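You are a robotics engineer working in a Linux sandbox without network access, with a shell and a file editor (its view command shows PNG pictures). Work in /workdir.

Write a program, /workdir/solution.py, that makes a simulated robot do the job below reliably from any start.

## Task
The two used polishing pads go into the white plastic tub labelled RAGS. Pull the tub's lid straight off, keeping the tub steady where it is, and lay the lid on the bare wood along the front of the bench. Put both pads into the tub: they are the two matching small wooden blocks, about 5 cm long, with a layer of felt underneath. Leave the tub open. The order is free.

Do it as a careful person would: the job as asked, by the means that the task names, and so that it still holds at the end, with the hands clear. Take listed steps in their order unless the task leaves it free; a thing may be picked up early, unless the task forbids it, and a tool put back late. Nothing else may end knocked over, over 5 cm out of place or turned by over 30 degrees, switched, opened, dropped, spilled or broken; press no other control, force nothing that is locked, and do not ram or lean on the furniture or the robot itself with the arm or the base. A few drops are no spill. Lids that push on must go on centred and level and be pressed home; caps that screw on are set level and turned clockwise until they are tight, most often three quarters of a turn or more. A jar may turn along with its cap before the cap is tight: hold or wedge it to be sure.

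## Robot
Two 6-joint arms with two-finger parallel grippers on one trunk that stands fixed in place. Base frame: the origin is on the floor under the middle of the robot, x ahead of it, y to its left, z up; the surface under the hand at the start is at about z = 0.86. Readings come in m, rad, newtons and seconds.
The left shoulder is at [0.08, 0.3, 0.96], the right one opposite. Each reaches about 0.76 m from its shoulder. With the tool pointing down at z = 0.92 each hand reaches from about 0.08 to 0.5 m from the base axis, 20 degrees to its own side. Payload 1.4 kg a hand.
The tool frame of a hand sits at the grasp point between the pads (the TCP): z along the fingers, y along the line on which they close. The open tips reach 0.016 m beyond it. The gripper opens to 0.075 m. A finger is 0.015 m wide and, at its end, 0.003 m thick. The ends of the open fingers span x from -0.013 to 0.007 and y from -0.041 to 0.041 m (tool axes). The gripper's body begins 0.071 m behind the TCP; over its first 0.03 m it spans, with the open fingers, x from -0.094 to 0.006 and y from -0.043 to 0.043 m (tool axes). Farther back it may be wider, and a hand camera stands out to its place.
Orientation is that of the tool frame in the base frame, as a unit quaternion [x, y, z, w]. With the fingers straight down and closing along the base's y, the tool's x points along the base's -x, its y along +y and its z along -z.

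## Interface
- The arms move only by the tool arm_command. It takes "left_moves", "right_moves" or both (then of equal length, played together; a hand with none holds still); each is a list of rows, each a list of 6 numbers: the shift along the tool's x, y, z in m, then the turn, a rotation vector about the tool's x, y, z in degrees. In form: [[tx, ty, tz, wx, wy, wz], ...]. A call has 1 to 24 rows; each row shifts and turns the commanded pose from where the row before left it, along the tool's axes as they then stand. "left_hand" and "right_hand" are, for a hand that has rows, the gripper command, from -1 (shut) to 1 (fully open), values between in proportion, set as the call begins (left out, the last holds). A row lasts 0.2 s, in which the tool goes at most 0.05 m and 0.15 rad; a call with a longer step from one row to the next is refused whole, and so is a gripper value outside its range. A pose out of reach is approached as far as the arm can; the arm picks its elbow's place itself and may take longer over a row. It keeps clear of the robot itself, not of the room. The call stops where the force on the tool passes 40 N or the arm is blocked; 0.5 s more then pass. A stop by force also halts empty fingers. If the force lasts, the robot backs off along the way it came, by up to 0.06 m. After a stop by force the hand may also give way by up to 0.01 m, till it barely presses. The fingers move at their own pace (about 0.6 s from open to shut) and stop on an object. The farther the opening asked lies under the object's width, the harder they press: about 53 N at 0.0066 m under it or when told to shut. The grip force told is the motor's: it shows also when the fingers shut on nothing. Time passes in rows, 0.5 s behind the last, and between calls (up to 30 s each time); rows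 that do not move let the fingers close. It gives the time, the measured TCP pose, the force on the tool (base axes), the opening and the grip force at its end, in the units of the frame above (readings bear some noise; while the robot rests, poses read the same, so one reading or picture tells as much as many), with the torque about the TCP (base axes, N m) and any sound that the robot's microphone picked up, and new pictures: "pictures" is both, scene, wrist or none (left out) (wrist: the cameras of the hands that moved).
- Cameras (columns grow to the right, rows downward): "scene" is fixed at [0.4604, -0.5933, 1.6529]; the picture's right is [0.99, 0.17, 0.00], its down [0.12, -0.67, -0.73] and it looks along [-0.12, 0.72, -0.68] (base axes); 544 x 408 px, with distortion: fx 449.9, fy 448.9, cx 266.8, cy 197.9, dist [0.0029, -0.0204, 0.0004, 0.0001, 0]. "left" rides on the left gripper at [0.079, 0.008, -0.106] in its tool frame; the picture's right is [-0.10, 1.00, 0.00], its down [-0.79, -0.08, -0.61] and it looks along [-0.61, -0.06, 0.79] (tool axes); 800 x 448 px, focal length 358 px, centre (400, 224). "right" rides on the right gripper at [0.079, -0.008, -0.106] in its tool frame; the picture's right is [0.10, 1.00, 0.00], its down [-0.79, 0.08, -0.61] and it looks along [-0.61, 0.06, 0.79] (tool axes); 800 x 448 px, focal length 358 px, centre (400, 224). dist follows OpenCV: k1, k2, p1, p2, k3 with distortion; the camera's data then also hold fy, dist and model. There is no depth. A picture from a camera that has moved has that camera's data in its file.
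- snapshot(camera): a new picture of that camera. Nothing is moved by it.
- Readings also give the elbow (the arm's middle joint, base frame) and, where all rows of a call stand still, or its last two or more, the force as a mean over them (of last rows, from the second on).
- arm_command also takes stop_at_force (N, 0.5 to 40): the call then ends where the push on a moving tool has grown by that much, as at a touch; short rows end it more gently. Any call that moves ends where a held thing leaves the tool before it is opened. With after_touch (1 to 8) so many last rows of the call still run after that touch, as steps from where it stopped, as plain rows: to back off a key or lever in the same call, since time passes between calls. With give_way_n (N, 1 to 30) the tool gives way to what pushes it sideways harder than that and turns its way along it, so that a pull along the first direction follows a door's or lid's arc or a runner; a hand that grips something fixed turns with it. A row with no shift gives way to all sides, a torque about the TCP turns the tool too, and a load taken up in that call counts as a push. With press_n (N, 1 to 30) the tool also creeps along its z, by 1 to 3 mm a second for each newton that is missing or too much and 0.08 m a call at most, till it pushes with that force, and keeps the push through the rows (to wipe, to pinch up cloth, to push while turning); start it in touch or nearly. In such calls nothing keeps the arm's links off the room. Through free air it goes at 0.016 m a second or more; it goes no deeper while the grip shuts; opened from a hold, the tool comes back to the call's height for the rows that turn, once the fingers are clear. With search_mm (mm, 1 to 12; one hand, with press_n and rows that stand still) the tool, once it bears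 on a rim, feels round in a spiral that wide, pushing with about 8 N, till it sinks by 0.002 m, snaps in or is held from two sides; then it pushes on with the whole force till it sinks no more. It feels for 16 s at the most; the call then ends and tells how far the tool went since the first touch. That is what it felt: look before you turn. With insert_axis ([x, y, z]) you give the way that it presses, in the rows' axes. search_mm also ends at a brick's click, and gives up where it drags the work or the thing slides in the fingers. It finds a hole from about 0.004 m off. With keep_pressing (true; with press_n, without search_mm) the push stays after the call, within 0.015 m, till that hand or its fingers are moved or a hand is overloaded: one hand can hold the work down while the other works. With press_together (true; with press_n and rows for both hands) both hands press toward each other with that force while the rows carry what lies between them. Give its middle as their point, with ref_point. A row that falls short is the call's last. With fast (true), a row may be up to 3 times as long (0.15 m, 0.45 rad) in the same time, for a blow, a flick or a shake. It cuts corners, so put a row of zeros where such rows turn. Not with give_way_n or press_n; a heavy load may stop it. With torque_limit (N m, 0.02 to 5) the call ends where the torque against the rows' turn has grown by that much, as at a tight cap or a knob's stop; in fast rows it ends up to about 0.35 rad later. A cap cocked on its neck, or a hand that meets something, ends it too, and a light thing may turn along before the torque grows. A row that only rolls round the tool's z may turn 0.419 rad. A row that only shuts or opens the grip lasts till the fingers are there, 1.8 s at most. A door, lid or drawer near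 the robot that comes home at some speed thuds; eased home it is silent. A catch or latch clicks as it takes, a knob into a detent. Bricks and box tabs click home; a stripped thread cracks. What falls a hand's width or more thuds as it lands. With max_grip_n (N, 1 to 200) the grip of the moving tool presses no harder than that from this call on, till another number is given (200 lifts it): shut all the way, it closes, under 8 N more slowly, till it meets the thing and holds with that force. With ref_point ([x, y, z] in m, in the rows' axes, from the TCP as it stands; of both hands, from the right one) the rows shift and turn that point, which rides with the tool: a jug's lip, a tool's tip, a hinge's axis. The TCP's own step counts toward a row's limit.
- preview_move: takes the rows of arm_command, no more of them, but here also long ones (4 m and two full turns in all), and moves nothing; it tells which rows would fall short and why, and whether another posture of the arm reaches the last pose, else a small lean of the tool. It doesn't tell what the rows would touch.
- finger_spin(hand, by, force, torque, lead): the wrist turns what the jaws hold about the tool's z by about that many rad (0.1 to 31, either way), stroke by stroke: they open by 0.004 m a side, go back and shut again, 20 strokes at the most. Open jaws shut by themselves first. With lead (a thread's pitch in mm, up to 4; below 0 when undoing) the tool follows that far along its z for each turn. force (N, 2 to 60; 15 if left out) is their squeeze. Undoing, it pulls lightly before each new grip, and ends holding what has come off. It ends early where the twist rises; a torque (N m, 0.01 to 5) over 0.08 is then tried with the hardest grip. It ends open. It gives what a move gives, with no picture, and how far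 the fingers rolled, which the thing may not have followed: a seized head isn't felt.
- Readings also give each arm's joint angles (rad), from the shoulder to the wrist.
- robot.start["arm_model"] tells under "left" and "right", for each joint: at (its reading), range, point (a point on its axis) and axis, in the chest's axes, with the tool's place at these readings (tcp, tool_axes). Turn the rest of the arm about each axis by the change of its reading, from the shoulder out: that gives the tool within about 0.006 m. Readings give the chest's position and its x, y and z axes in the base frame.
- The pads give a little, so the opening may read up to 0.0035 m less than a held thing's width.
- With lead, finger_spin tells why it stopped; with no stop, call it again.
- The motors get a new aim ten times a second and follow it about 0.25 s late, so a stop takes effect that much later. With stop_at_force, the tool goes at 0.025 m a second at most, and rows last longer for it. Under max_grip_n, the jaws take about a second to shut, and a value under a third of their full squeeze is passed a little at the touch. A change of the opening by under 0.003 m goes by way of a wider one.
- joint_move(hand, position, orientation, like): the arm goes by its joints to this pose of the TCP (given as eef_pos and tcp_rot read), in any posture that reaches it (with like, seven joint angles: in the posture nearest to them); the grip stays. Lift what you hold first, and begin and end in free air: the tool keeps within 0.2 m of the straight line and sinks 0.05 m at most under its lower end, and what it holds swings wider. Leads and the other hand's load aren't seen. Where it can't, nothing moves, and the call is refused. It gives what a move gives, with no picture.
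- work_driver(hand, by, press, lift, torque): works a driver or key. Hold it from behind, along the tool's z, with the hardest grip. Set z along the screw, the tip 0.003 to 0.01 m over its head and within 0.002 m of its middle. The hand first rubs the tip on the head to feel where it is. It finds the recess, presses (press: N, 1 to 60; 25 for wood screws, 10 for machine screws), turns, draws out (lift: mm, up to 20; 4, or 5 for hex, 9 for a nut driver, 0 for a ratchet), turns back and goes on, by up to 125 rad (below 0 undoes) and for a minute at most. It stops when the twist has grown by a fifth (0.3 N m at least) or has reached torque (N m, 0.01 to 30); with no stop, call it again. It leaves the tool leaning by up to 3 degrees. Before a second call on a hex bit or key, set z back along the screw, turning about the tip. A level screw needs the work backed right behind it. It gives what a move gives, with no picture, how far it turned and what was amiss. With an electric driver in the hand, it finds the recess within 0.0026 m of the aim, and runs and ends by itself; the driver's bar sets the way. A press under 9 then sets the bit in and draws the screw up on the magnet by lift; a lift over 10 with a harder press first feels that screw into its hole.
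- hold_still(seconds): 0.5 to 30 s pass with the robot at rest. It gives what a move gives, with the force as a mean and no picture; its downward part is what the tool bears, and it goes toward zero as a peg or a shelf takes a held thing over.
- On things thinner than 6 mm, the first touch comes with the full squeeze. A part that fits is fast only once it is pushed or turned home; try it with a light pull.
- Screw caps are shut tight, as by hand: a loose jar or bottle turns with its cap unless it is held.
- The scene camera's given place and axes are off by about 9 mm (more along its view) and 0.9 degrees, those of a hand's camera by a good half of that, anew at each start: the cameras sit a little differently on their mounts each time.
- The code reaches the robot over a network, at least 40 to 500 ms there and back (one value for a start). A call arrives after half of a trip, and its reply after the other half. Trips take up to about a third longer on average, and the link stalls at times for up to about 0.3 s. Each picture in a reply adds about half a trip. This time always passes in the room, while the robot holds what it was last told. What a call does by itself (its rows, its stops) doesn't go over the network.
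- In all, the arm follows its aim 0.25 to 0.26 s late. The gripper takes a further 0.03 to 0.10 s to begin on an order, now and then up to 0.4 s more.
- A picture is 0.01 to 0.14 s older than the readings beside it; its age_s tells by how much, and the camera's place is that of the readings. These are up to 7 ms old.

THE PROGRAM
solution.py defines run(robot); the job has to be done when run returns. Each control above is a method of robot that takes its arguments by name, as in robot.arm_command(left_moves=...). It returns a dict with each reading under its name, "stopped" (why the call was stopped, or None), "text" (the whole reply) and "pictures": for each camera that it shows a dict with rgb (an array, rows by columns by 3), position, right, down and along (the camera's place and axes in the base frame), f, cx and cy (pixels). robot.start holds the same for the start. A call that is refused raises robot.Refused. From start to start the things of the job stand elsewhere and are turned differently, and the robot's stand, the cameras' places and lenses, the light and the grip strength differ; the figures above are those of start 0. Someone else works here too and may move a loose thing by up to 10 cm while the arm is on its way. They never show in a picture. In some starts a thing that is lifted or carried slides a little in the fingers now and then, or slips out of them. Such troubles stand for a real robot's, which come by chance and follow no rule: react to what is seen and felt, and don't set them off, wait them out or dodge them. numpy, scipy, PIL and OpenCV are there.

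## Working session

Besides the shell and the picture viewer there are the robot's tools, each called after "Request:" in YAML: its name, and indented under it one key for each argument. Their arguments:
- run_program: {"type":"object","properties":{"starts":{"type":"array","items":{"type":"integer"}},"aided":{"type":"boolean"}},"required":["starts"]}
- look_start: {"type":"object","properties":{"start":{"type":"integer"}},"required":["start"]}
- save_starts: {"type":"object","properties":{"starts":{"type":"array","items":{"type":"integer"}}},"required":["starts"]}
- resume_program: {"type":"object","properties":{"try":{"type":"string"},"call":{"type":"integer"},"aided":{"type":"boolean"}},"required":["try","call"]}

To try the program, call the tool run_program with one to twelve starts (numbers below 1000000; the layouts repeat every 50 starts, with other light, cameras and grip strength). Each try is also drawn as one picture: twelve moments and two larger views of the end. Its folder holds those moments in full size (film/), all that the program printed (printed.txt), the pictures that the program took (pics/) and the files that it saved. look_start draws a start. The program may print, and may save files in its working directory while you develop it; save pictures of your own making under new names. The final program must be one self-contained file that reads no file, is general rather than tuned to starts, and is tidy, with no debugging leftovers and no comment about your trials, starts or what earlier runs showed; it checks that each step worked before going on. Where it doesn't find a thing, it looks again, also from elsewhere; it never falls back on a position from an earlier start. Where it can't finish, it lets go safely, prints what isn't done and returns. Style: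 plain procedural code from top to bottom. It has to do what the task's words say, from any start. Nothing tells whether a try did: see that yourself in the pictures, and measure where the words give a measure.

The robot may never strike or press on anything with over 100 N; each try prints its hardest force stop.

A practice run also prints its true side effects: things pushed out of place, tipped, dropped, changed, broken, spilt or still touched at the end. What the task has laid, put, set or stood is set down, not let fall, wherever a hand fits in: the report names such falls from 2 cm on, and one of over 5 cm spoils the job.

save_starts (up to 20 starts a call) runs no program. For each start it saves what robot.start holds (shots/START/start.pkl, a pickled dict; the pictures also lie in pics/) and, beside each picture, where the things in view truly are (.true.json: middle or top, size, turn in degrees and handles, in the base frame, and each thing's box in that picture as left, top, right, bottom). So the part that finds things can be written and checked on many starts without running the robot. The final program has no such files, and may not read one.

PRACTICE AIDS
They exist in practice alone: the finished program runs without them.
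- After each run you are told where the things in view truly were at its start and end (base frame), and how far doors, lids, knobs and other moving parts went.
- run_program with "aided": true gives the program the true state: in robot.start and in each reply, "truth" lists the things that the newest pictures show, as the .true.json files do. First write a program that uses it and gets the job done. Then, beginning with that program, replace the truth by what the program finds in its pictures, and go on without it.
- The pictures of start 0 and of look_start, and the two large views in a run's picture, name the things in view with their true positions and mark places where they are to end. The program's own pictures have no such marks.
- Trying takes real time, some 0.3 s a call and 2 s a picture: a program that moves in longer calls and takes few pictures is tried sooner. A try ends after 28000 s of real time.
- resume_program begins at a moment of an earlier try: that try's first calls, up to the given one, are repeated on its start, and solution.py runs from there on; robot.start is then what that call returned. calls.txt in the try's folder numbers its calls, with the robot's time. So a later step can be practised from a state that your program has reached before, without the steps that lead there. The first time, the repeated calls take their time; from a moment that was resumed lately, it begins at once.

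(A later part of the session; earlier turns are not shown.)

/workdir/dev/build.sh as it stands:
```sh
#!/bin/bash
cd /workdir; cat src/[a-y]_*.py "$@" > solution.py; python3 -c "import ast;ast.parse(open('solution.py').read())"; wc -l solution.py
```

```bash
cd /workdir; cat src/d_plans.py src/e_looks.py
```

```text
# ---------------------------------------------------------------- planning

PRISING_HEIGHT = RIM - 0.0105
BACKING_HEIGHT = RIM - 0.02
BRACE_OPENING = 0.004
PRISING_TRIES = ((7, -0.06, 0.007), (7, -0.06, 0.002), (10, -0.06, -0.002), (10, -0.06, -0.006), (10, -0.11, 0),
                 (13, -0.03, 0))
SPREADS = (0.011, 0.015, 0.019)
STAND_OFF = 0.09
LID_DRAW = 0.022
DEEP_BITE = 0.02
FORK_OPENING = 0.03
GENTLE_GRIP = 10

Hold = namedtuple("Hold", "face R shift height")


def shortfall(value, wanted):
    """A cost that is zero from the wanted value up, and one where the value is zero."""
    return np.maximum(1 - value / wanted, 0) ** 2


def strain(s, hand, p, R, wanted):
    """Zero where the arm takes these true poses with the wanted slack, and growing as the slack runs out."""
    return shortfall(slack(arm_angles(hand, *as_read(s, hand, p, R))), wanted)


def repitched(hold, pitch):
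    """The same hold with the fingers at another pitch."""
    R = hold.R
    return hold._replace(R=attitude(np.arctan2(R[1, 2], R[0, 2]), pitch, np.sign(R[2, 1]) * np.pi / 2))


def wall(s, face):
    """Inward normal of one of the tub's four walls and its distance from the tub's middle."""
    return heading(s.tub[2] + face * np.pi / 2), TUB_HALF[face % 2]


def off_wall(s, hold, distance):
    """The tool's pose with the fingertips that far short of a wall, and the hold's shift to the left of its middle.

    From afar the tool stands a little aside, so that its camera sees more of the tub.
    """
    R = hold.R
    inward, half = wall(s, hold.face)
    left = np.cross(UP, inward)
    corners = (finger_points(BRACE_OPENING)[:4] - TIP) @ np.swapaxes(R, -1, -2)
    lead = (corners @ inward).max(-1, keepdims=True)
    weights = np.exp((corners @ inward - lead) / 0.001)
    offset = (corners @ left * weights).sum(-1, keepdims=True) / weights.sum(-1, keepdims=True)
    touch = on_bench(s.tub, hold.height - BENCH) + (hold.shift - offset) * left - (half + lead) * inward - R @ TIP
    way = (0.65 * R[..., 2] + 0.35 * inward) * [1, 1, 0]
    return touch - distance * way / (way @ inward)[..., None] + np.clip(distance - 0.02, 0, 0.04) * R[..., 0], R


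def best_hold(s, hand, face, shift, prises):
    """The best way for a hand to press on a wall, with its cost."""
    if prises:
        skew, pitch, roll = combinations(np.radians(np.arange(-30, 31, 5)), PRISING_TRIES[0][1], [1, -1])
        cost = (skew / 0.3) ** 2
    else:
        skew, pitch, roll = combinations(np.radians(np.arange(-78, 79, 6)), np.linspace(-0.1, 0.5, 7), [1, -1])
        cost = (skew / 1.15) ** 4 + 2 * pitch ** 2 + 9 * (skew * roll > 0.6) + 9 * (pitch > np.cos(skew))
    R = attitude(s.tub[2] + face * np.pi / 2 + skew, pitch, roll * np.pi / 2)
    hold = Hold(face, R, shift, PRISING_HEIGHT if prises else BACKING_HEIGHT)
    q, q_back = (arm_angles(hand, *off_wall(s, hold, distance)) for distance in (0, STAND_OFF))
    torques = joint_torques(hand, q, PRISING_TRIES[-1][0] * wall(s, face)[0])
    cost += 4 * shortfall(slack(q), 0.3) + 2 * shortfall(slack(q_back), 0.2)
    cost += 4 * shortfall(slack(q + torques / JOINT_STIFFNESS), 0.2)
    cost += 20 * np.maximum(np.abs(torques / JOINT_TORQUE).max(-1) - 0.7, 0) ** 2
    for angles in (q, q_back):
        centres, radii = arm_spheres(hand, angles, BRACE_OPENING)
        gap = np.minimum(room_gap(s, centres, radii).min(-1), tub_gap(s, centres, radii)[:, FINGER_POINTS:].min(-1))
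        cost += 4 * shortfall(gap, 0.025)
    return cost.min(), hold._replace(R=R[cost.argmin()])


def plan_brace(s):
    """Choose the hand that lifts the lid, its wall, and how both hands meet the tub."""
    plans = []
    for hand in SIDE:
        for face in range(4):
            for share in (-1, -0.5, 0, 0.5, 1):
                shift = share * (TUB_HALF[1 - face % 2] - 0.036)
                cost, hold = best_hold(s, hand, face, shift, True)
                back_cost, back_hold = best_hold(s, OTHER[hand], face + 2, -shift, False)
                cost += back_cost + 0.4 * share ** 2 + 0.7 * s.spent.count(hand)
                holds = {hand: hold, OTHER[hand]: back_hold}
                plans.append(SimpleNamespace(cost=cost, hand=hand, inward=wall(s, face)[0], holds=holds,
                                             height_errors={}))
    return min(plans, key=lambda plan: plan.cost)


def other_pads(s, pad):
    return sorted(s.pads, key=lambda other: length((other - pad)[:2]))[1:]


def plan_grasp(s, hand, pad, like=None):
    """The best way for a hand to take a pad, much like an earlier grasp if one is given."""
    quarter, twist, pitch, short = combinations(
        range(4), np.linspace(-0.48, 0.48, 9), np.radians(np.arange(37, 106, 4)), [0, 0.012])
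    azimuth = pad[2] + quarter * np.pi / 2 + twist
    R = attitude(azimuth, pitch)
    p = on_bench(pad, 0.011) - R @ TIP + (0.008 * np.cos(pitch) - short)[:, None] * heading(azimuth)
    cost = quarter % 2 * (0.8 + 100 * short) + 60 * short + 12 * twist ** 2 + 2 * (pitch - 1.15) ** 2
    if like:
        cost += 100 * np.maximum(length(turn_vector(like.R.T @ R)) - 0.15, 0)
    from_edge = min(s.strip - 0.05 - pad[0], tub_gap(s, on_bench(pad), 0.07))
    lifted = p + [np.clip(from_edge, 0, 0.03), 0, 0.055]
    for position in (p, p - 0.06 * R[..., 2], lifted):
        centres, radii = arm_spheres(hand, arm_angles(hand, position, R), FULL_OPENING)
        cost += 4 * strain(s, hand, position, R, 0.25) + 3 * shortfall(tub_gap(s, centres, radii).min(-1), 0.04)
        cost += 3 * shortfall(room_gap(s, centres, radii)[:, 12:].min(-1), 0.02)
        cost += 2 * shortfall(pads_gap(other_pads(s, pad), centres, radii).min(-1), 0.015)
    i = cost.argmin()
    ends = on_bench(pad, PAD_SIZE[2] / 2) + np.outer([-0.011, 0.011], heading(pad[2]))
    return SimpleNamespace(cost=cost[i], hand=hand, p=p[i], R=R[i], lifted=lifted[i],
                           azimuth=azimuth[i], pitch=pitch[i], width=PAD_SIZE[1 - quarter[i] % 2],
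                           load=np.column_stack([(ends - p[i]) @ R[i], [0.024, 0.024]]))


def pad_view_pose(s, pad, grasp):
    """A pose near the grasp from which the hand's camera looks well down on the pad."""
    swing, steeper, lift, back = combinations(
        [-0.4, -0.2, 0, 0.2, 0.4], [-0.15, 0, 0.15, 0.3, 0.45], [-0.02, 0, 0.025], [0.09, 0.11, 0.13, 0.15])
    R = attitude(grasp.azimuth + swing, grasp.pitch + steeper)
    p = on_bench(pad, PAD_SIZE[2] / 2) - lift[:, None] * R[..., 0] - back[:, None] * R[..., 2]
    gaze = p + R @ s.mount[grasp.hand][0] - on_bench(pad)
    centres, radii = arm_spheres(grasp.hand, arm_angles(grasp.hand, p, R), FULL_OPENING)
    cost = swing ** 2 + steeper ** 2 + 5 * back + 3 * lift + 10 * shortfall(gaze[:, 2] / length(gaze), 0.65)
    cost += 4 * strain(s, grasp.hand, p, R, 0.2) + 3 * shortfall(tub_gap(s, centres, radii).min(-1), 0.05)
    cost += 3 * shortfall(room_gap(s, centres, radii).min(-1), 0.035)
    return p[cost.argmin()], R[cost.argmin()]


def tub_view_pose(s, hand, azimuth):
    """A pose over the bench from which the hand's camera sees the tub beside the fingers and what they hold."""
    back, pitch, swing, aside = combinations(
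        [0.12, 0.14, 0.17, 0.2], [0.5, 0.65, 0.8, 0.95], np.linspace(-1, 1, 9), [-1.2, -0.9, -0.6, 0.6, 0.9, 1.2])
    R = attitude(azimuth + swing + aside, pitch)
    p = on_bench(s.tub, TUB_HEIGHT + 0.04) - back[:, None] * heading(azimuth + swing)
    loops = np.vstack([rounded_loop(TUB_HALF, 0.018, height, (2, 2, 1))[0] for height in (0, TUB_HEIGHT)])
    eye, axes = s.mount[hand]
    seen = ((place(on_bench(s.tub), spin(2, s.tub[2]), loops) - p[:, None]) @ R - eye) @ axes
    across, down = np.abs(seen[..., 0] / seen[..., 2]), seen[..., 1] / seen[..., 2]
    missed = (across < 0.3 + 1.1 * np.maximum(down, 0)) | (across > 1) | (np.abs(down) > 0.55)
    centres, radii = arm_spheres(hand, arm_angles(hand, p, R), FULL_OPENING)
    cost = 6 * missed.mean(1) + 4 * strain(s, hand, p, R, 0.2) + 5 * back + (swing + aside) ** 2
    cost += 4 * shortfall(tub_gap(s, centres, radii).min(-1), 0.06)
    cost += 15 * np.maximum(s.strip - 0.07 - p[:, 0], 0)
    return p[cost.argmin()], R[cost.argmin()]


def plan_release(s, hand, load, width):
    """The best way to hold a pad inside the tub, as deep as the hand fits with room to spare."""
    bearing = np.arctan2(s.tub[1] - 0.3 * SIDE[hand], s.tub[0] - 0.06)
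    azimuth, pitch, roll, depth, short = combinations(
        bearing + np.linspace(-0.8, 0.8, 9), np.radians(np.arange(12, 70, 8)), np.linspace(-1.5, 1.5, 7),
        [-0.008, 0.002, 0.015, 0.03, 0.045], [0, 0.012])
    R = attitude(azimuth, pitch, roll)
    p = on_bench(s.tub, TUB_HEIGHT - depth) - R @ load[:, :3].mean(0) - short[:, None] * heading(azimuth)
    above = p + (depth + 0.055)[:, None] * UP
    cost = 0.3 * roll ** 2 - 12 * depth + 0.3 * (pitch - 0.9) ** 2
    cost += 3 * strain(s, hand, p, R, 0.25) + 3 * strain(s, hand, above, R, 0.25)
    centres, radii = arm_spheres(hand, arm_angles(hand, p, R), width + 0.008, load)
    cost += 8 * shortfall(tub_gap(s, centres, radii, hollow=True).min(-1), 0.018)
    cost += 3 * shortfall(room_gap(s, centres, radii).min(-1), 0.025)
    i = cost.argmin()
    return SimpleNamespace(cost=cost[i], p=p[i], R=R[i], above=above[i], azimuth=azimuth[i])


def lid_spheres(lid, p, R):
    """Spheres, in tool axes, that cover a lid at (x, y, yaw) on the tub when the tool holds it at this pose."""
    grid = np.column_stack(combinations(*np.outer(LID_HALF - 0.008, [-1, -0.5, 0, 0.5, 1]), 0))
    points = place(on_bench(lid, TUB_HEIGHT + LID_THICKNESS / 2), spin(2, lid[2]), grid)
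    return np.column_stack([(points - p) @ R, np.full(len(points), 0.008)])


def lay_poses(spots, level, half, shift):
    """Tool poses for laying the lid at spots (x, y, azimuth): its far edge down, its near edge down, the finger out.

    level is the tool's attitude when the lid is level and points along x; half is its half length that way.
    """
    ahead, left = heading(spots[..., 2]), heading(spots[..., 2] + np.pi / 2)
    far_edge = np.concatenate([spots[..., :2], 0 * spots[..., 2:] + BENCH], -1) + half * ahead + shift * left
    span = 2 * half - DEEP_BITE
    poses = []
    for pitch, back, height in ((0.5, span * np.cos(0.5), span * np.sin(0.5) + 0.006),
                                (0.5, 2 * half - 0.018, 0.014), (0.7, 2 * half + 0.008, 0.013)):
        R = spin(2, spots[..., 2]) @ spin(1, pitch) @ level
        poses.append((far_edge - back * ahead + height * UP - R @ TIP, R))
    return poses


def not_bare(s, points):
    """From 0 to 1: how unlike bare wood the latest views show these points of the bench."""
    doubt = np.full(points.shape[:-1], 0.03)
    for view in s.views:
        pixels = project(view, points)
        strange = sample(view.colour, pixels)[..., WARM] < 0.6 * wood_colour(s, view)[WARM]
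        doubt = np.where(in_sight(view, pixels), strange, doubt)
    return doubt


def plan_lay(s, hand, level, face, shift):
    """The nearest free place on the bare wood at which the hand can lay the lid: (x, y, azimuth)."""
    half = np.roll(LID_HALF, face)
    spots = np.column_stack(combinations(s.strip + np.array([-0.015, 0, 0.015]), np.arange(-0.6, 0.56, 0.02),
                                         np.linspace(-1.6, 1.6, 17)))
    outline = rounded_loop(half, 0.022, 0, (3, 3, 1))[0]
    footprint = place(np.column_stack([spots[:, :2], np.full(len(spots), BENCH)]), spin(2, spots[:, 2]), outline)
    cost = 3 * np.abs(spots[:, 1] - s.tub[1]) + 15 * np.abs(footprint[..., 0] - s.strip).max(1)
    cost += 10 * shortfall(pads_gap(s.pads, footprint, 0).min(1), 0.07)
    cost += 10 * shortfall(tub_gap(s, footprint, 0).min(1), 0.07)
    cost += 10 * not_bare(s, footprint + 0.3 * (footprint - footprint.mean(1, keepdims=True))).mean(1)
    for p, R in lay_poses(spots, level, half[0], shift):
        q = arm_angles(hand, p, R)
        centres, radii = arm_spheres(hand, q, FORK_OPENING)
        cost += 4 * shortfall(slack(q), 0.25) + 5 * shortfall(tub_gap(s, centres, radii).min(-1), 0.06)
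        cost += 5 * shortfall(pads_gap(s.pads, centres, radii).min(-1), 0.04)
        cost += 3 * shortfall(room_gap(s, centres, radii)[:, FINGER_POINTS:].min(-1), 0.015)
    return spots[cost.argmin()]


# ---------------------------------------------------------------- looking


def find_mount(s, hand):
    """The pose of a hand's camera in tool axes, from where it sees its own fingers."""
    view = make_view(s.robot.start["pictures"][hand])
    p, R = tool_pose(s, hand)
    camera = (view.camera[0] - p) @ R, R.T @ view.camera[1]
    points, directions = finger_edges(opening_of(s, hand))
    pixels, normals = edge_pixels(view, points, directions, camera)
    strength = cv2.GaussianBlur(edge_profiles(view, pixels, normals, 50)[1], (9, 1), 2)
    shifts = np.column_stack(combinations(*[np.linspace(-0.015, 0.015, 41)] * 3))
    offsets = shifts @ edge_jacobian(view, points, normals, camera)[:, 3:].T
    columns = np.clip(np.round(2 * (offsets + 50)), 0, strength.shape[1] - 1).astype(int)
    step = np.r_[0, 0, 0, shifts[strength[np.arange(len(points)), columns].mean(1).argmax()]]
    step = fit_camera(view, lambda eye: (points, directions), camera, step, (4, 3, 2, 2), (0.028, 0.02))[1]
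    return nudged(camera, step)


def hand_camera(s, hand, p, R):
    return p + R @ s.mount[hand][0], R @ s.mount[hand][1]


def take_view(s, camera, target=None):
    """A new view from a camera, with the parts of the robot marked that may cover the target."""
    view = make_view(listen(s, s.robot.snapshot(camera=camera))["pictures"][camera])
    if camera in SIDE:
        view.camera = hand_camera(s, camera, *tool_pose(s, camera))
    else:
        view.camera = view.camera[0] + s.scene_shift, view.camera[1]
    hide_robot(s, view, camera, 2 if target is None else (target - view.camera[0]) @ view.camera[1][:, 2])
    if camera in SIDE:
        view.camera = hand_camera(s, camera, *true_pose(s, camera))
    return view


def sight(s, hand, view, edges, guesses, reach=0.02, shifts=0, again=False):
    """The likeliest fit of an outline in a hand's view: its score and the tool's pose in the thing's axes.

    One view may suit several fits. Looking again from close by, a fit counts with its like in the view before.
    """
    eye, axes = s.mount[hand]
    maps = edge_maps(view, 3)
    fits = []
    for guess in guesses:
        camera = camera_at(view, guess)
        rough = rough_fits(view, maps, edges, camera, reach, 3, [-0.08, -0.03, 0.03, 0.08], shifts)
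        for _, step in sorted(rough, key=lambda fit: -fit[0])[:max(4, 12 // len(guesses))]:
            score, step = fit_camera(view, edges, camera, step, (7, 5, 4, 3, 2, 2), (0.07, 0.025))
            fits.append((score, nudged(camera, step)))
    merits = np.array([score for score, _ in fits])
    offsets = np.array([t for _, (t, _) in fits]) - camera_at(view, np.mean(guesses, 0))[0]
    if again:
        earlier_merits, earlier_offsets = s.rival_fits[hand]
        merits += (earlier_merits - 6 * length(offsets[:, None] - earlier_offsets)).max(1)
    else:
        merits -= length(offsets)
    s.rival_fits[hand] = merits, offsets - offsets[merits.argmax()]
    score, (t, R) = fits[merits.argmax()]
    return score, (t - R @ axes.T @ eye, R @ axes.T)


def seen_place(s, hand, relative):
    """The (x, y, yaw) of a thing, from the tool's pose in its axes and the arm's readings."""
    p, R = tool_pose(s, hand)
    M = R @ relative[1].T
    yaw = np.arctan2(M[1, 0] - M[0, 1], M[0, 0] + M[1, 1])
    return np.r_[(p - spin(2, yaw) @ relative[0])[:2], yaw]


def note_error(s, hand, thing, relative):
    """Remember how far a hand truly is from its readings, given its pose in a thing's axes."""
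    p, R = tool_pose(s, hand)
    s.error[hand] = on_bench(thing) + spin(2, thing[2]) @ relative[0] - p, spin(2, thing[2]) @ relative[1] @ R.T


def nearby(thing, span):
    offsets = np.linspace(-span, span, 2 * round(span / 0.018) + 1)
    return thing + np.column_stack(combinations(offsets, offsets, 0))


def sight_tub(s, hands, edges, span, least=TUB_SCORE, again=False):
    """Find the tub with the hands' cameras within span of where it is expected; returns how far off it was."""
    relatives = {}
    for hand in hands:
        view = take_view(s, hand, on_bench(s.tub, TUB_HEIGHT))
        score, relatives[hand] = sight(s, hand, view, edges, nearby(s.tub, span), 0.028, again=again)
        if score < least:
            raise Setback(f"the {hand} camera does not show the tub where it was expected")
    offsets = np.array([seen_place(s, hand, relatives[hand]) for hand in hands]) - s.tub
    offsets[:, 2] = wrap(offsets[:, 2])
    if length(np.ptp(offsets[:, :2], axis=0)) > 0.05 or np.abs(offsets[:, 2]).max() > 0.25:
        raise Setback("the cameras disagree on where the tub stands")
    offset = offsets.mean(0) * [1, 1, 0] * (not again)
    s.tub = s.tub + offset
    for hand in hands:
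        note_error(s, hand, s.tub, relatives[hand])
    return offset


def tub_came_along(s, hand):
    """Whether the camera of the hand that has lifted the lid shows the tub still right under it."""
    view = take_view(s, hand, on_bench(s.tub, TUB_HEIGHT))
    score, (p, _) = sight(s, hand, view, open_tub_edges, nearby(s.tub, 0.018), 0.028)
    return score > TUB_SCORE and p[2] < TUB_HEIGHT + 0.012


def sight_pad(s, hand, pad, span):
    """Find a pad with a hand's camera within span of where it is expected; returns its (x, y, yaw)."""
    view = take_view(s, hand, on_bench(pad))
    guesses = [pad]
    if span:
        around = np.arange(-span, span, 0.003)
        guesses = find_pads(s, view, bench_grid(pad[0] + around, pad[1] + around), PAD_SCORE)[:1]
    if guesses:
        score, relative = sight(s, hand, view, pad_edges, guesses, 0.012, np.linspace(-0.03, 0.03, 7))
        if score > PAD_SCORE:
            pad = seen_place(s, hand, relative)
            note_error(s, hand, pad, relative)
            return pad
    raise Setback(f"the {hand} camera does not show the pad where it was expected")


def strip_grid(s, step):
    return bench_grid(s.strip + np.arange(-0.14, 0.17, step), np.arange(-0.7, 0.6, step))


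def find_tub(s, view):
    """Note where a view shows the bare wood and the tub; tells whether it shows both."""
    s.strip = s.strip or find_strip(view)
    if s.strip is None:
        return False
    outlines = [shut_tub_edges] * (not s.lid_off) + [open_tub_edges] * s.lid_loose
    fits = [(*fit, edges) for edges in outlines for fit in search(view, edges, strip_grid(s, 0.01), TUB_HEIGHT, 8)]
    fits = [fit for fit in fits if fit[0] > TUB_SCORE]
    if fits:
        _, tub, s.tub_edges = max(fits, key=lambda fit: fit[0])
        if s.tub is not None:
            tub[2] = s.tub[2] + wrap(tub[2] - s.tub[2], np.pi)
        s.tub = tub
        hide_tub(view, tub)
        s.views = [view]
    return bool(fits)


def find_lid(s, view):
    """Note where a view shows the lid lying on the bench, if it does."""
    if s.lid_loose and s.lid is None:
        places = strip_grid(s, 0.01)
        fits = search(view, lid_edges, places[lidlike(view, wood_colour(s, view), places)], LID_THICKNESS)
        if fits and fits[0][0] > LID_SCORE:
            s.lid, s.lid_off = fits[0][1], True


def shift_scene(s, offset):
    """Correct the scene camera, and the places that rest on it, by an offset that a hand's camera has measured."""
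    s.scene_shift = s.scene_shift + offset
    for view in s.views:
        view.camera = view.camera[0] + offset, view.camera[1]
    s.strip += offset[0]
    s.pads = [pad + offset for pad in s.pads]


def overlook(s, hand, aside):
    """A view of the bare wood from a hand's camera, set right by the tub where that shows in it."""
    forget_error(s, hand)
    p = np.array([max((s.strip or 0) - 0.22, 0.24), aside, 1.08])
    travel(s, hand, p, attitude(0.5 * np.arctan2(aside - 0.3 * SIDE[hand], 0.3), 1.05), rest=2,
           openings={hand: BRACE_OPENING})
    view = take_view(s, hand)
    if s.tub is not None:
        score, relative = sight(s, hand, view, s.tub_edges, nearby(s.tub, 0.04), 0.06)
        if score > TUB_SCORE:
            if not s.scene_shift.any():  # from afar, neither camera deserves more trust than the other
                shift_scene(s, (seen_place(s, hand, relative) - s.tub) * [0.5, 0.5, 0])
                s.tub = s.tub + s.scene_shift
            note_error(s, hand, s.tub, relative)
            view.camera = hand_camera(s, hand, *true_pose(s, hand))
            hide_tub(view, s.tub)
    return view


def overlooks(s):
    """Views of the bare wood from one place after the other, for as long as more are asked for."""
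    for hand, asides in (("right", (-0.18, -0.34)), ("left", (0.12, 0.36))):
        if not len(s.load[hand]):
            for aside in asides:
                yield overlook(s, hand, aside)
            park(s, hand)


def look_for_tub(s):
    """Draw the empty hands back and find the tub, with the hands' cameras if the scene camera doesn't show it."""
    for hand in SIDE:
        back_off(s, hand)
    for hand in SIDE:
        if not len(s.load[hand]):
            park(s, hand)
    scene = take_view(s, "scene")
    if find_tub(s, scene):
        return
    if s.lid_loose and not s.lid_off:  # a lid that lies askew spoils the outline; the hands look before they touch
        hide_tub(scene, s.tub)
        s.views = [scene]
    elif not any(find_tub(s, view) for view in overlooks(s)):
        raise Setback("the tub is not to be seen")


def look_over_bench(s):
    """Note where the pads and the loose lid lie on the bench, from more places till all have been seen."""
    first, pads = s.views[0], []
    find_lid(s, first)
    for view in chain(overlooks(s), [first]):
        places = strip_grid(s, 0.005)
        if view is not first:
            s.views.append(view)
            find_lid(s, view)
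            places = places[length(places - view.camera[0]) < 0.6]
        for pad in find_pads(s, view, places, PAD_SCORE + 0.05):
            if all(length((pad - other)[:2]) > 0.04 for other in pads):
                pads.append(pad)
        s.pads = sorted(pads, key=lambda pad: missed_at(s, pad))
        if sum(missed_at(s, pad) < 2 for pad in pads) + s.stowed >= 2 and (s.lid is not None or not s.lid_loose):
            break


def missed_at(s, thing):
    """How often a thing has been sought in vain at this place."""
    return sum(length((thing - miss)[:2]) < 0.035 for miss in s.misses)
```

```bash
cd /workdir; cat runs/092_start215/printed.txt | head -40; ls runs/092_start215; cat dev/sum.sh; cat dev/z_log.py | head -60
```

```text
Setback: stopped in row 3 (right hand): the held thing left the tool; the commanded pose is now the measured one.
Setback: the right hand did not get hold of the lid.
Setback: the right hand did not get hold of the lid.
Setback: the right hand did not get hold of the lid.
Setback: the right hand did not get hold of the lid.
Setback: the right hand did not get hold of the lid.
Setback: the right hand did not get hold of the lid.
Setback: the right hand did not get hold of the lid.
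Not done: the lid has not been taken off and laid down.
Not done: only 0 of the two pads are known to be in the tub.
calls.txt
film
film.png
pics
printed.txt
solution.py
#!/bin/bash
# short summary of runs: dev/sum.sh 036
cd /workdir; for d in runs/$1_*; do echo "== $d"; grep -h "SETBACK\|  ! \|plan \|Error\| end " $d/log.txt | grep -v "None thud" | sed 's/np.float64//g; s/'"'"'//g' | cut -c1-${2:-210}; done


# ======== development add-on
import pickle, time, traceback
from PIL import Image
np.set_printoptions(precision=3, suppress=True, linewidth=200)
D = SimpleNamespace(n=0, calls=0, truth={}, s=None, depth=0, t=0)
def log(*a):
    with open("log.txt", "a") as f: print(f"[{D.calls} t={D.t:.0f}]", *a, file=f)
def _truth(r):
    for t in r.get("truth") or []: D.truth[t["name"]] = t
def T(name):
    t = D.truth.get(name)
    return None if t is None else np.r_[t["centre"][:2], np.radians(t["yaw"])]
def things():
    return " ".join(f"{k[-7:]}:{D.truth[k]['centre']}y{D.truth[k]['yaw']:.0f}t{D.truth[k]['tilt']}" for k in ("white tub", "white tub lid", "felt oil pad", "felt wax pad") if k in D.truth)
class Proxy:
    def __init__(self, robot): self.r = robot; self.start = robot.start; self.Refused = robot.Refused; _truth(robot.start)
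    def snapshot(self, camera):
        r = self.r.snapshot(camera=camera); D.calls += 1; _truth(r); D.pic = r["pictures"][camera]; D.snap = {k: v for k, v in r.items() if k != "pictures"}; return r
    def arm_command(self, **kw):
        r = self.r.arm_command(**kw); D.calls += 1; D.t = r["t"]
        if "out of reach" in r["text"]: log("   !", [l for l in r["text"].splitlines() if "out of reach" in l])
        if r["stopped"] or r.get("heard"): log("   !", r["stopped"], r.get("heard"))
        return r
    def joint_move(self, **kw):
        r = self.r.joint_move(**kw); D.calls += 1; D.t = r["t"]; log("  rebase", kw["hand"], r["stopped"]); return r
    def __getattr__(self, k): return getattr(self.r, k)
def state(s):
    return {k: v for k, v in vars(s).items() if k not in ("robot", "scene", "reading", "views", "tub_edges", "brace")} | {"reading": {k: v for k, v in s.reading.items() if k != "pictures"}}
_take_view = take_view
def take_view(s, camera, target=None):
    v = _take_view(s, camera, target); D.n += 1
    pickle.dump(dict(pic=D.pic, camera=camera, target=target, s=state(s), truth=dict(D.truth), snap=D.snap, stage=D.stage), open(f"v{D.n:02d}.pkl", "wb"))
    D.view = v
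    return v
_sight = sight
def sight(s, hand, view, edges, guesses, *a, **k):
    t0 = time.process_time(); score, rel = _sight(s, hand, view, edges, guesses, *a, **k)
    here = seen_place(s, hand, rel); M = rel[1] @ tool_pose(s, hand)[1].T
    names = ["felt oil pad", "felt wax pad"] if edges is pad_edges else ["white tub"]
    tr = min([T(n) for n in names if T(n) is not None] or [here], key=lambda t: length((t - here)[:2]))
    log(f"  v{D.n:02d} sight {hand} {edges.__name__} score {score:.2f} h {rel[0][2]:.3f} at {here} vs truth {((here - tr)[:2] * 1000).round()} {np.degrees(wrap(here[2] - tr[2], np.pi)):.0f}deg dz {(rel[0][2] + BENCH - tool_pose(s, hand)[0][2]) * 1000:.1f} tilt {np.degrees(np.arccos(M[2, 2])):.1f} ({time.process_time() - t0:.1f}s)")
    im = D.pic["rgb"].copy(); m = view.hidden > 0; im[m] = (im[m] * 0.7 + [0, 0, 50]).astype(np.uint8)
    cam = rel[0] + rel[1] @ s.mount[hand][0], rel[1] @ s.mount[hand][1]
    for u in project(view, edges(cam[0])[0], cam): cv2.circle(im, tuple(int(round(v)) for v in np.clip(u, -999, 9999)), 1, (0, 255, 0), -1)
    Image.fromarray(im).save(f"v{D.n:02d}.png")
    return score, rel
D.stage = ""
def traced(name, look):
    f = globals()[name]
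    def g(s, *a, **k):
        log(name, *[x for x in a if isinstance(x, (str, float))]); D.stage = name
        pickle.dump((state(s), [x for x in a if isinstance(x, np.ndarray)]), open(f"s{D.calls}_{name}.pkl", "wb"))
        try:
            return f(s, *a, **k)
        except Setback as e:
            log("  SETBACK in", name, e); raise
        finally:
            if look and AIDED: s.robot.snapshot(camera="scene"); log("  after", name, things(), "w", [round(opening_of(s, h), 4) for h in SIDE])
```

```bash
cd /workdir; python3 - <<'E'
from PIL import Image
import glob
fs=sorted(glob.glob('runs/092_start215/pics/*_scene.png'))
print(fs)
ims=[Image.open(f) for f in fs]
W=544;H=408
n=len(ims)
m=Image.new('RGB',(W*3,H*((n+2)//3)))
for i,im in enumerate(ims): m.paste(im,((i%3)*W,(i//3)*H))
m.save('dev/m215.png')
E
```

```text
['runs/092_start215/pics/000_scene.png', 'runs/092_start215/pics/001_scene.png', 'runs/092_start215/pics/006_scene.png', 'runs/092_start215/pics/123_scene.png', 'runs/092_start215/pics/219_scene.png', 'runs/092_start215/pics/311_scene.png']
```

View /workdir/dev/m215.png

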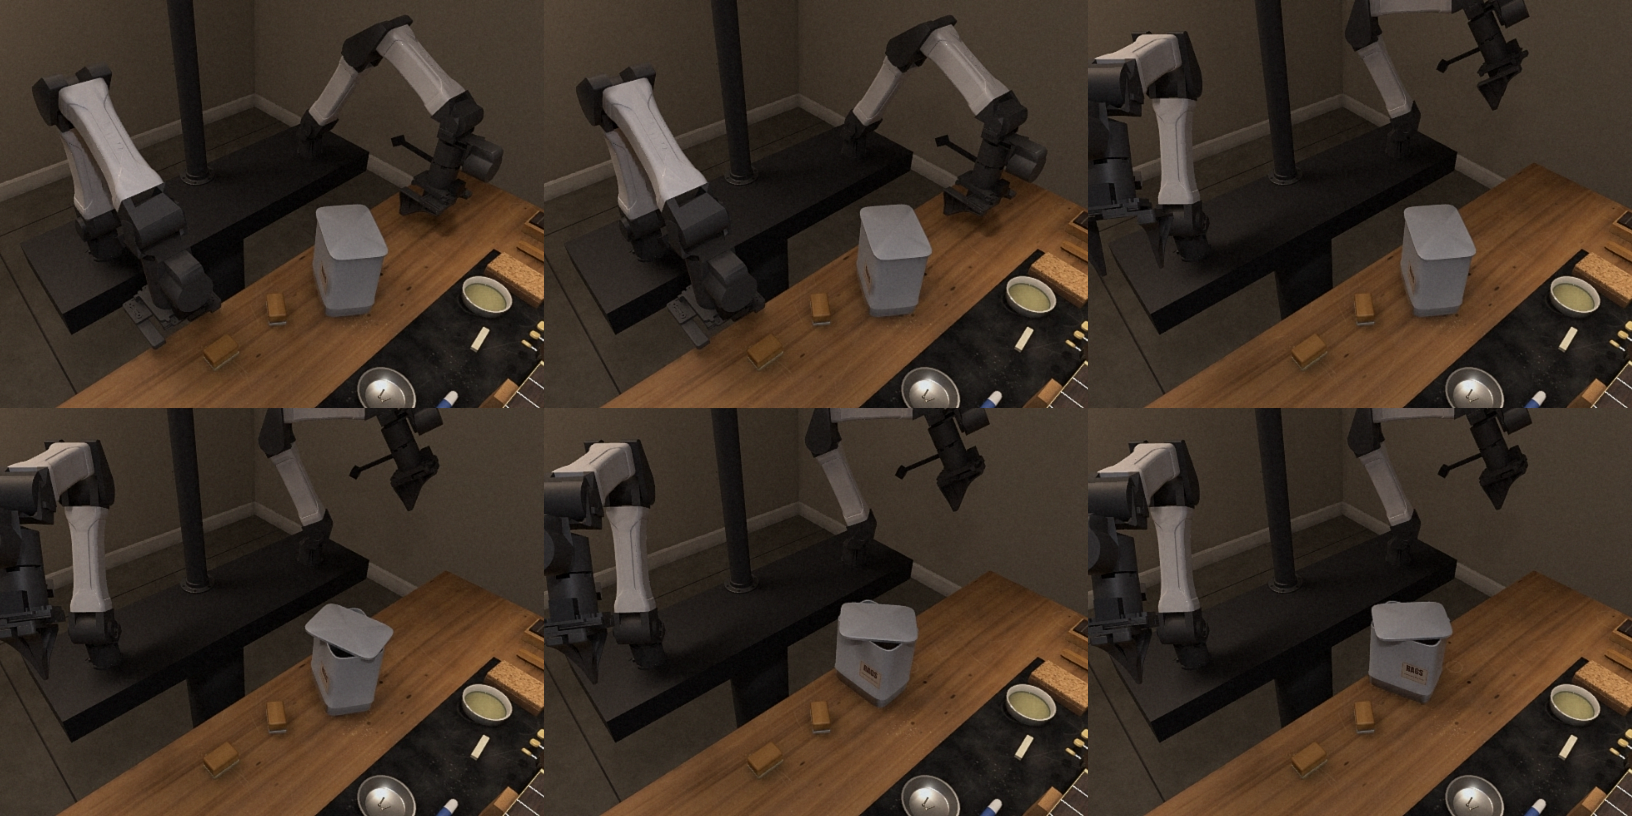

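```bash
cd /workdir; dev/build.sh; cp solution.py dev/final_v4.py; rm -rf dev/src_v4; cp -r src dev/src_v4
```

```text
1594 solution.py
```

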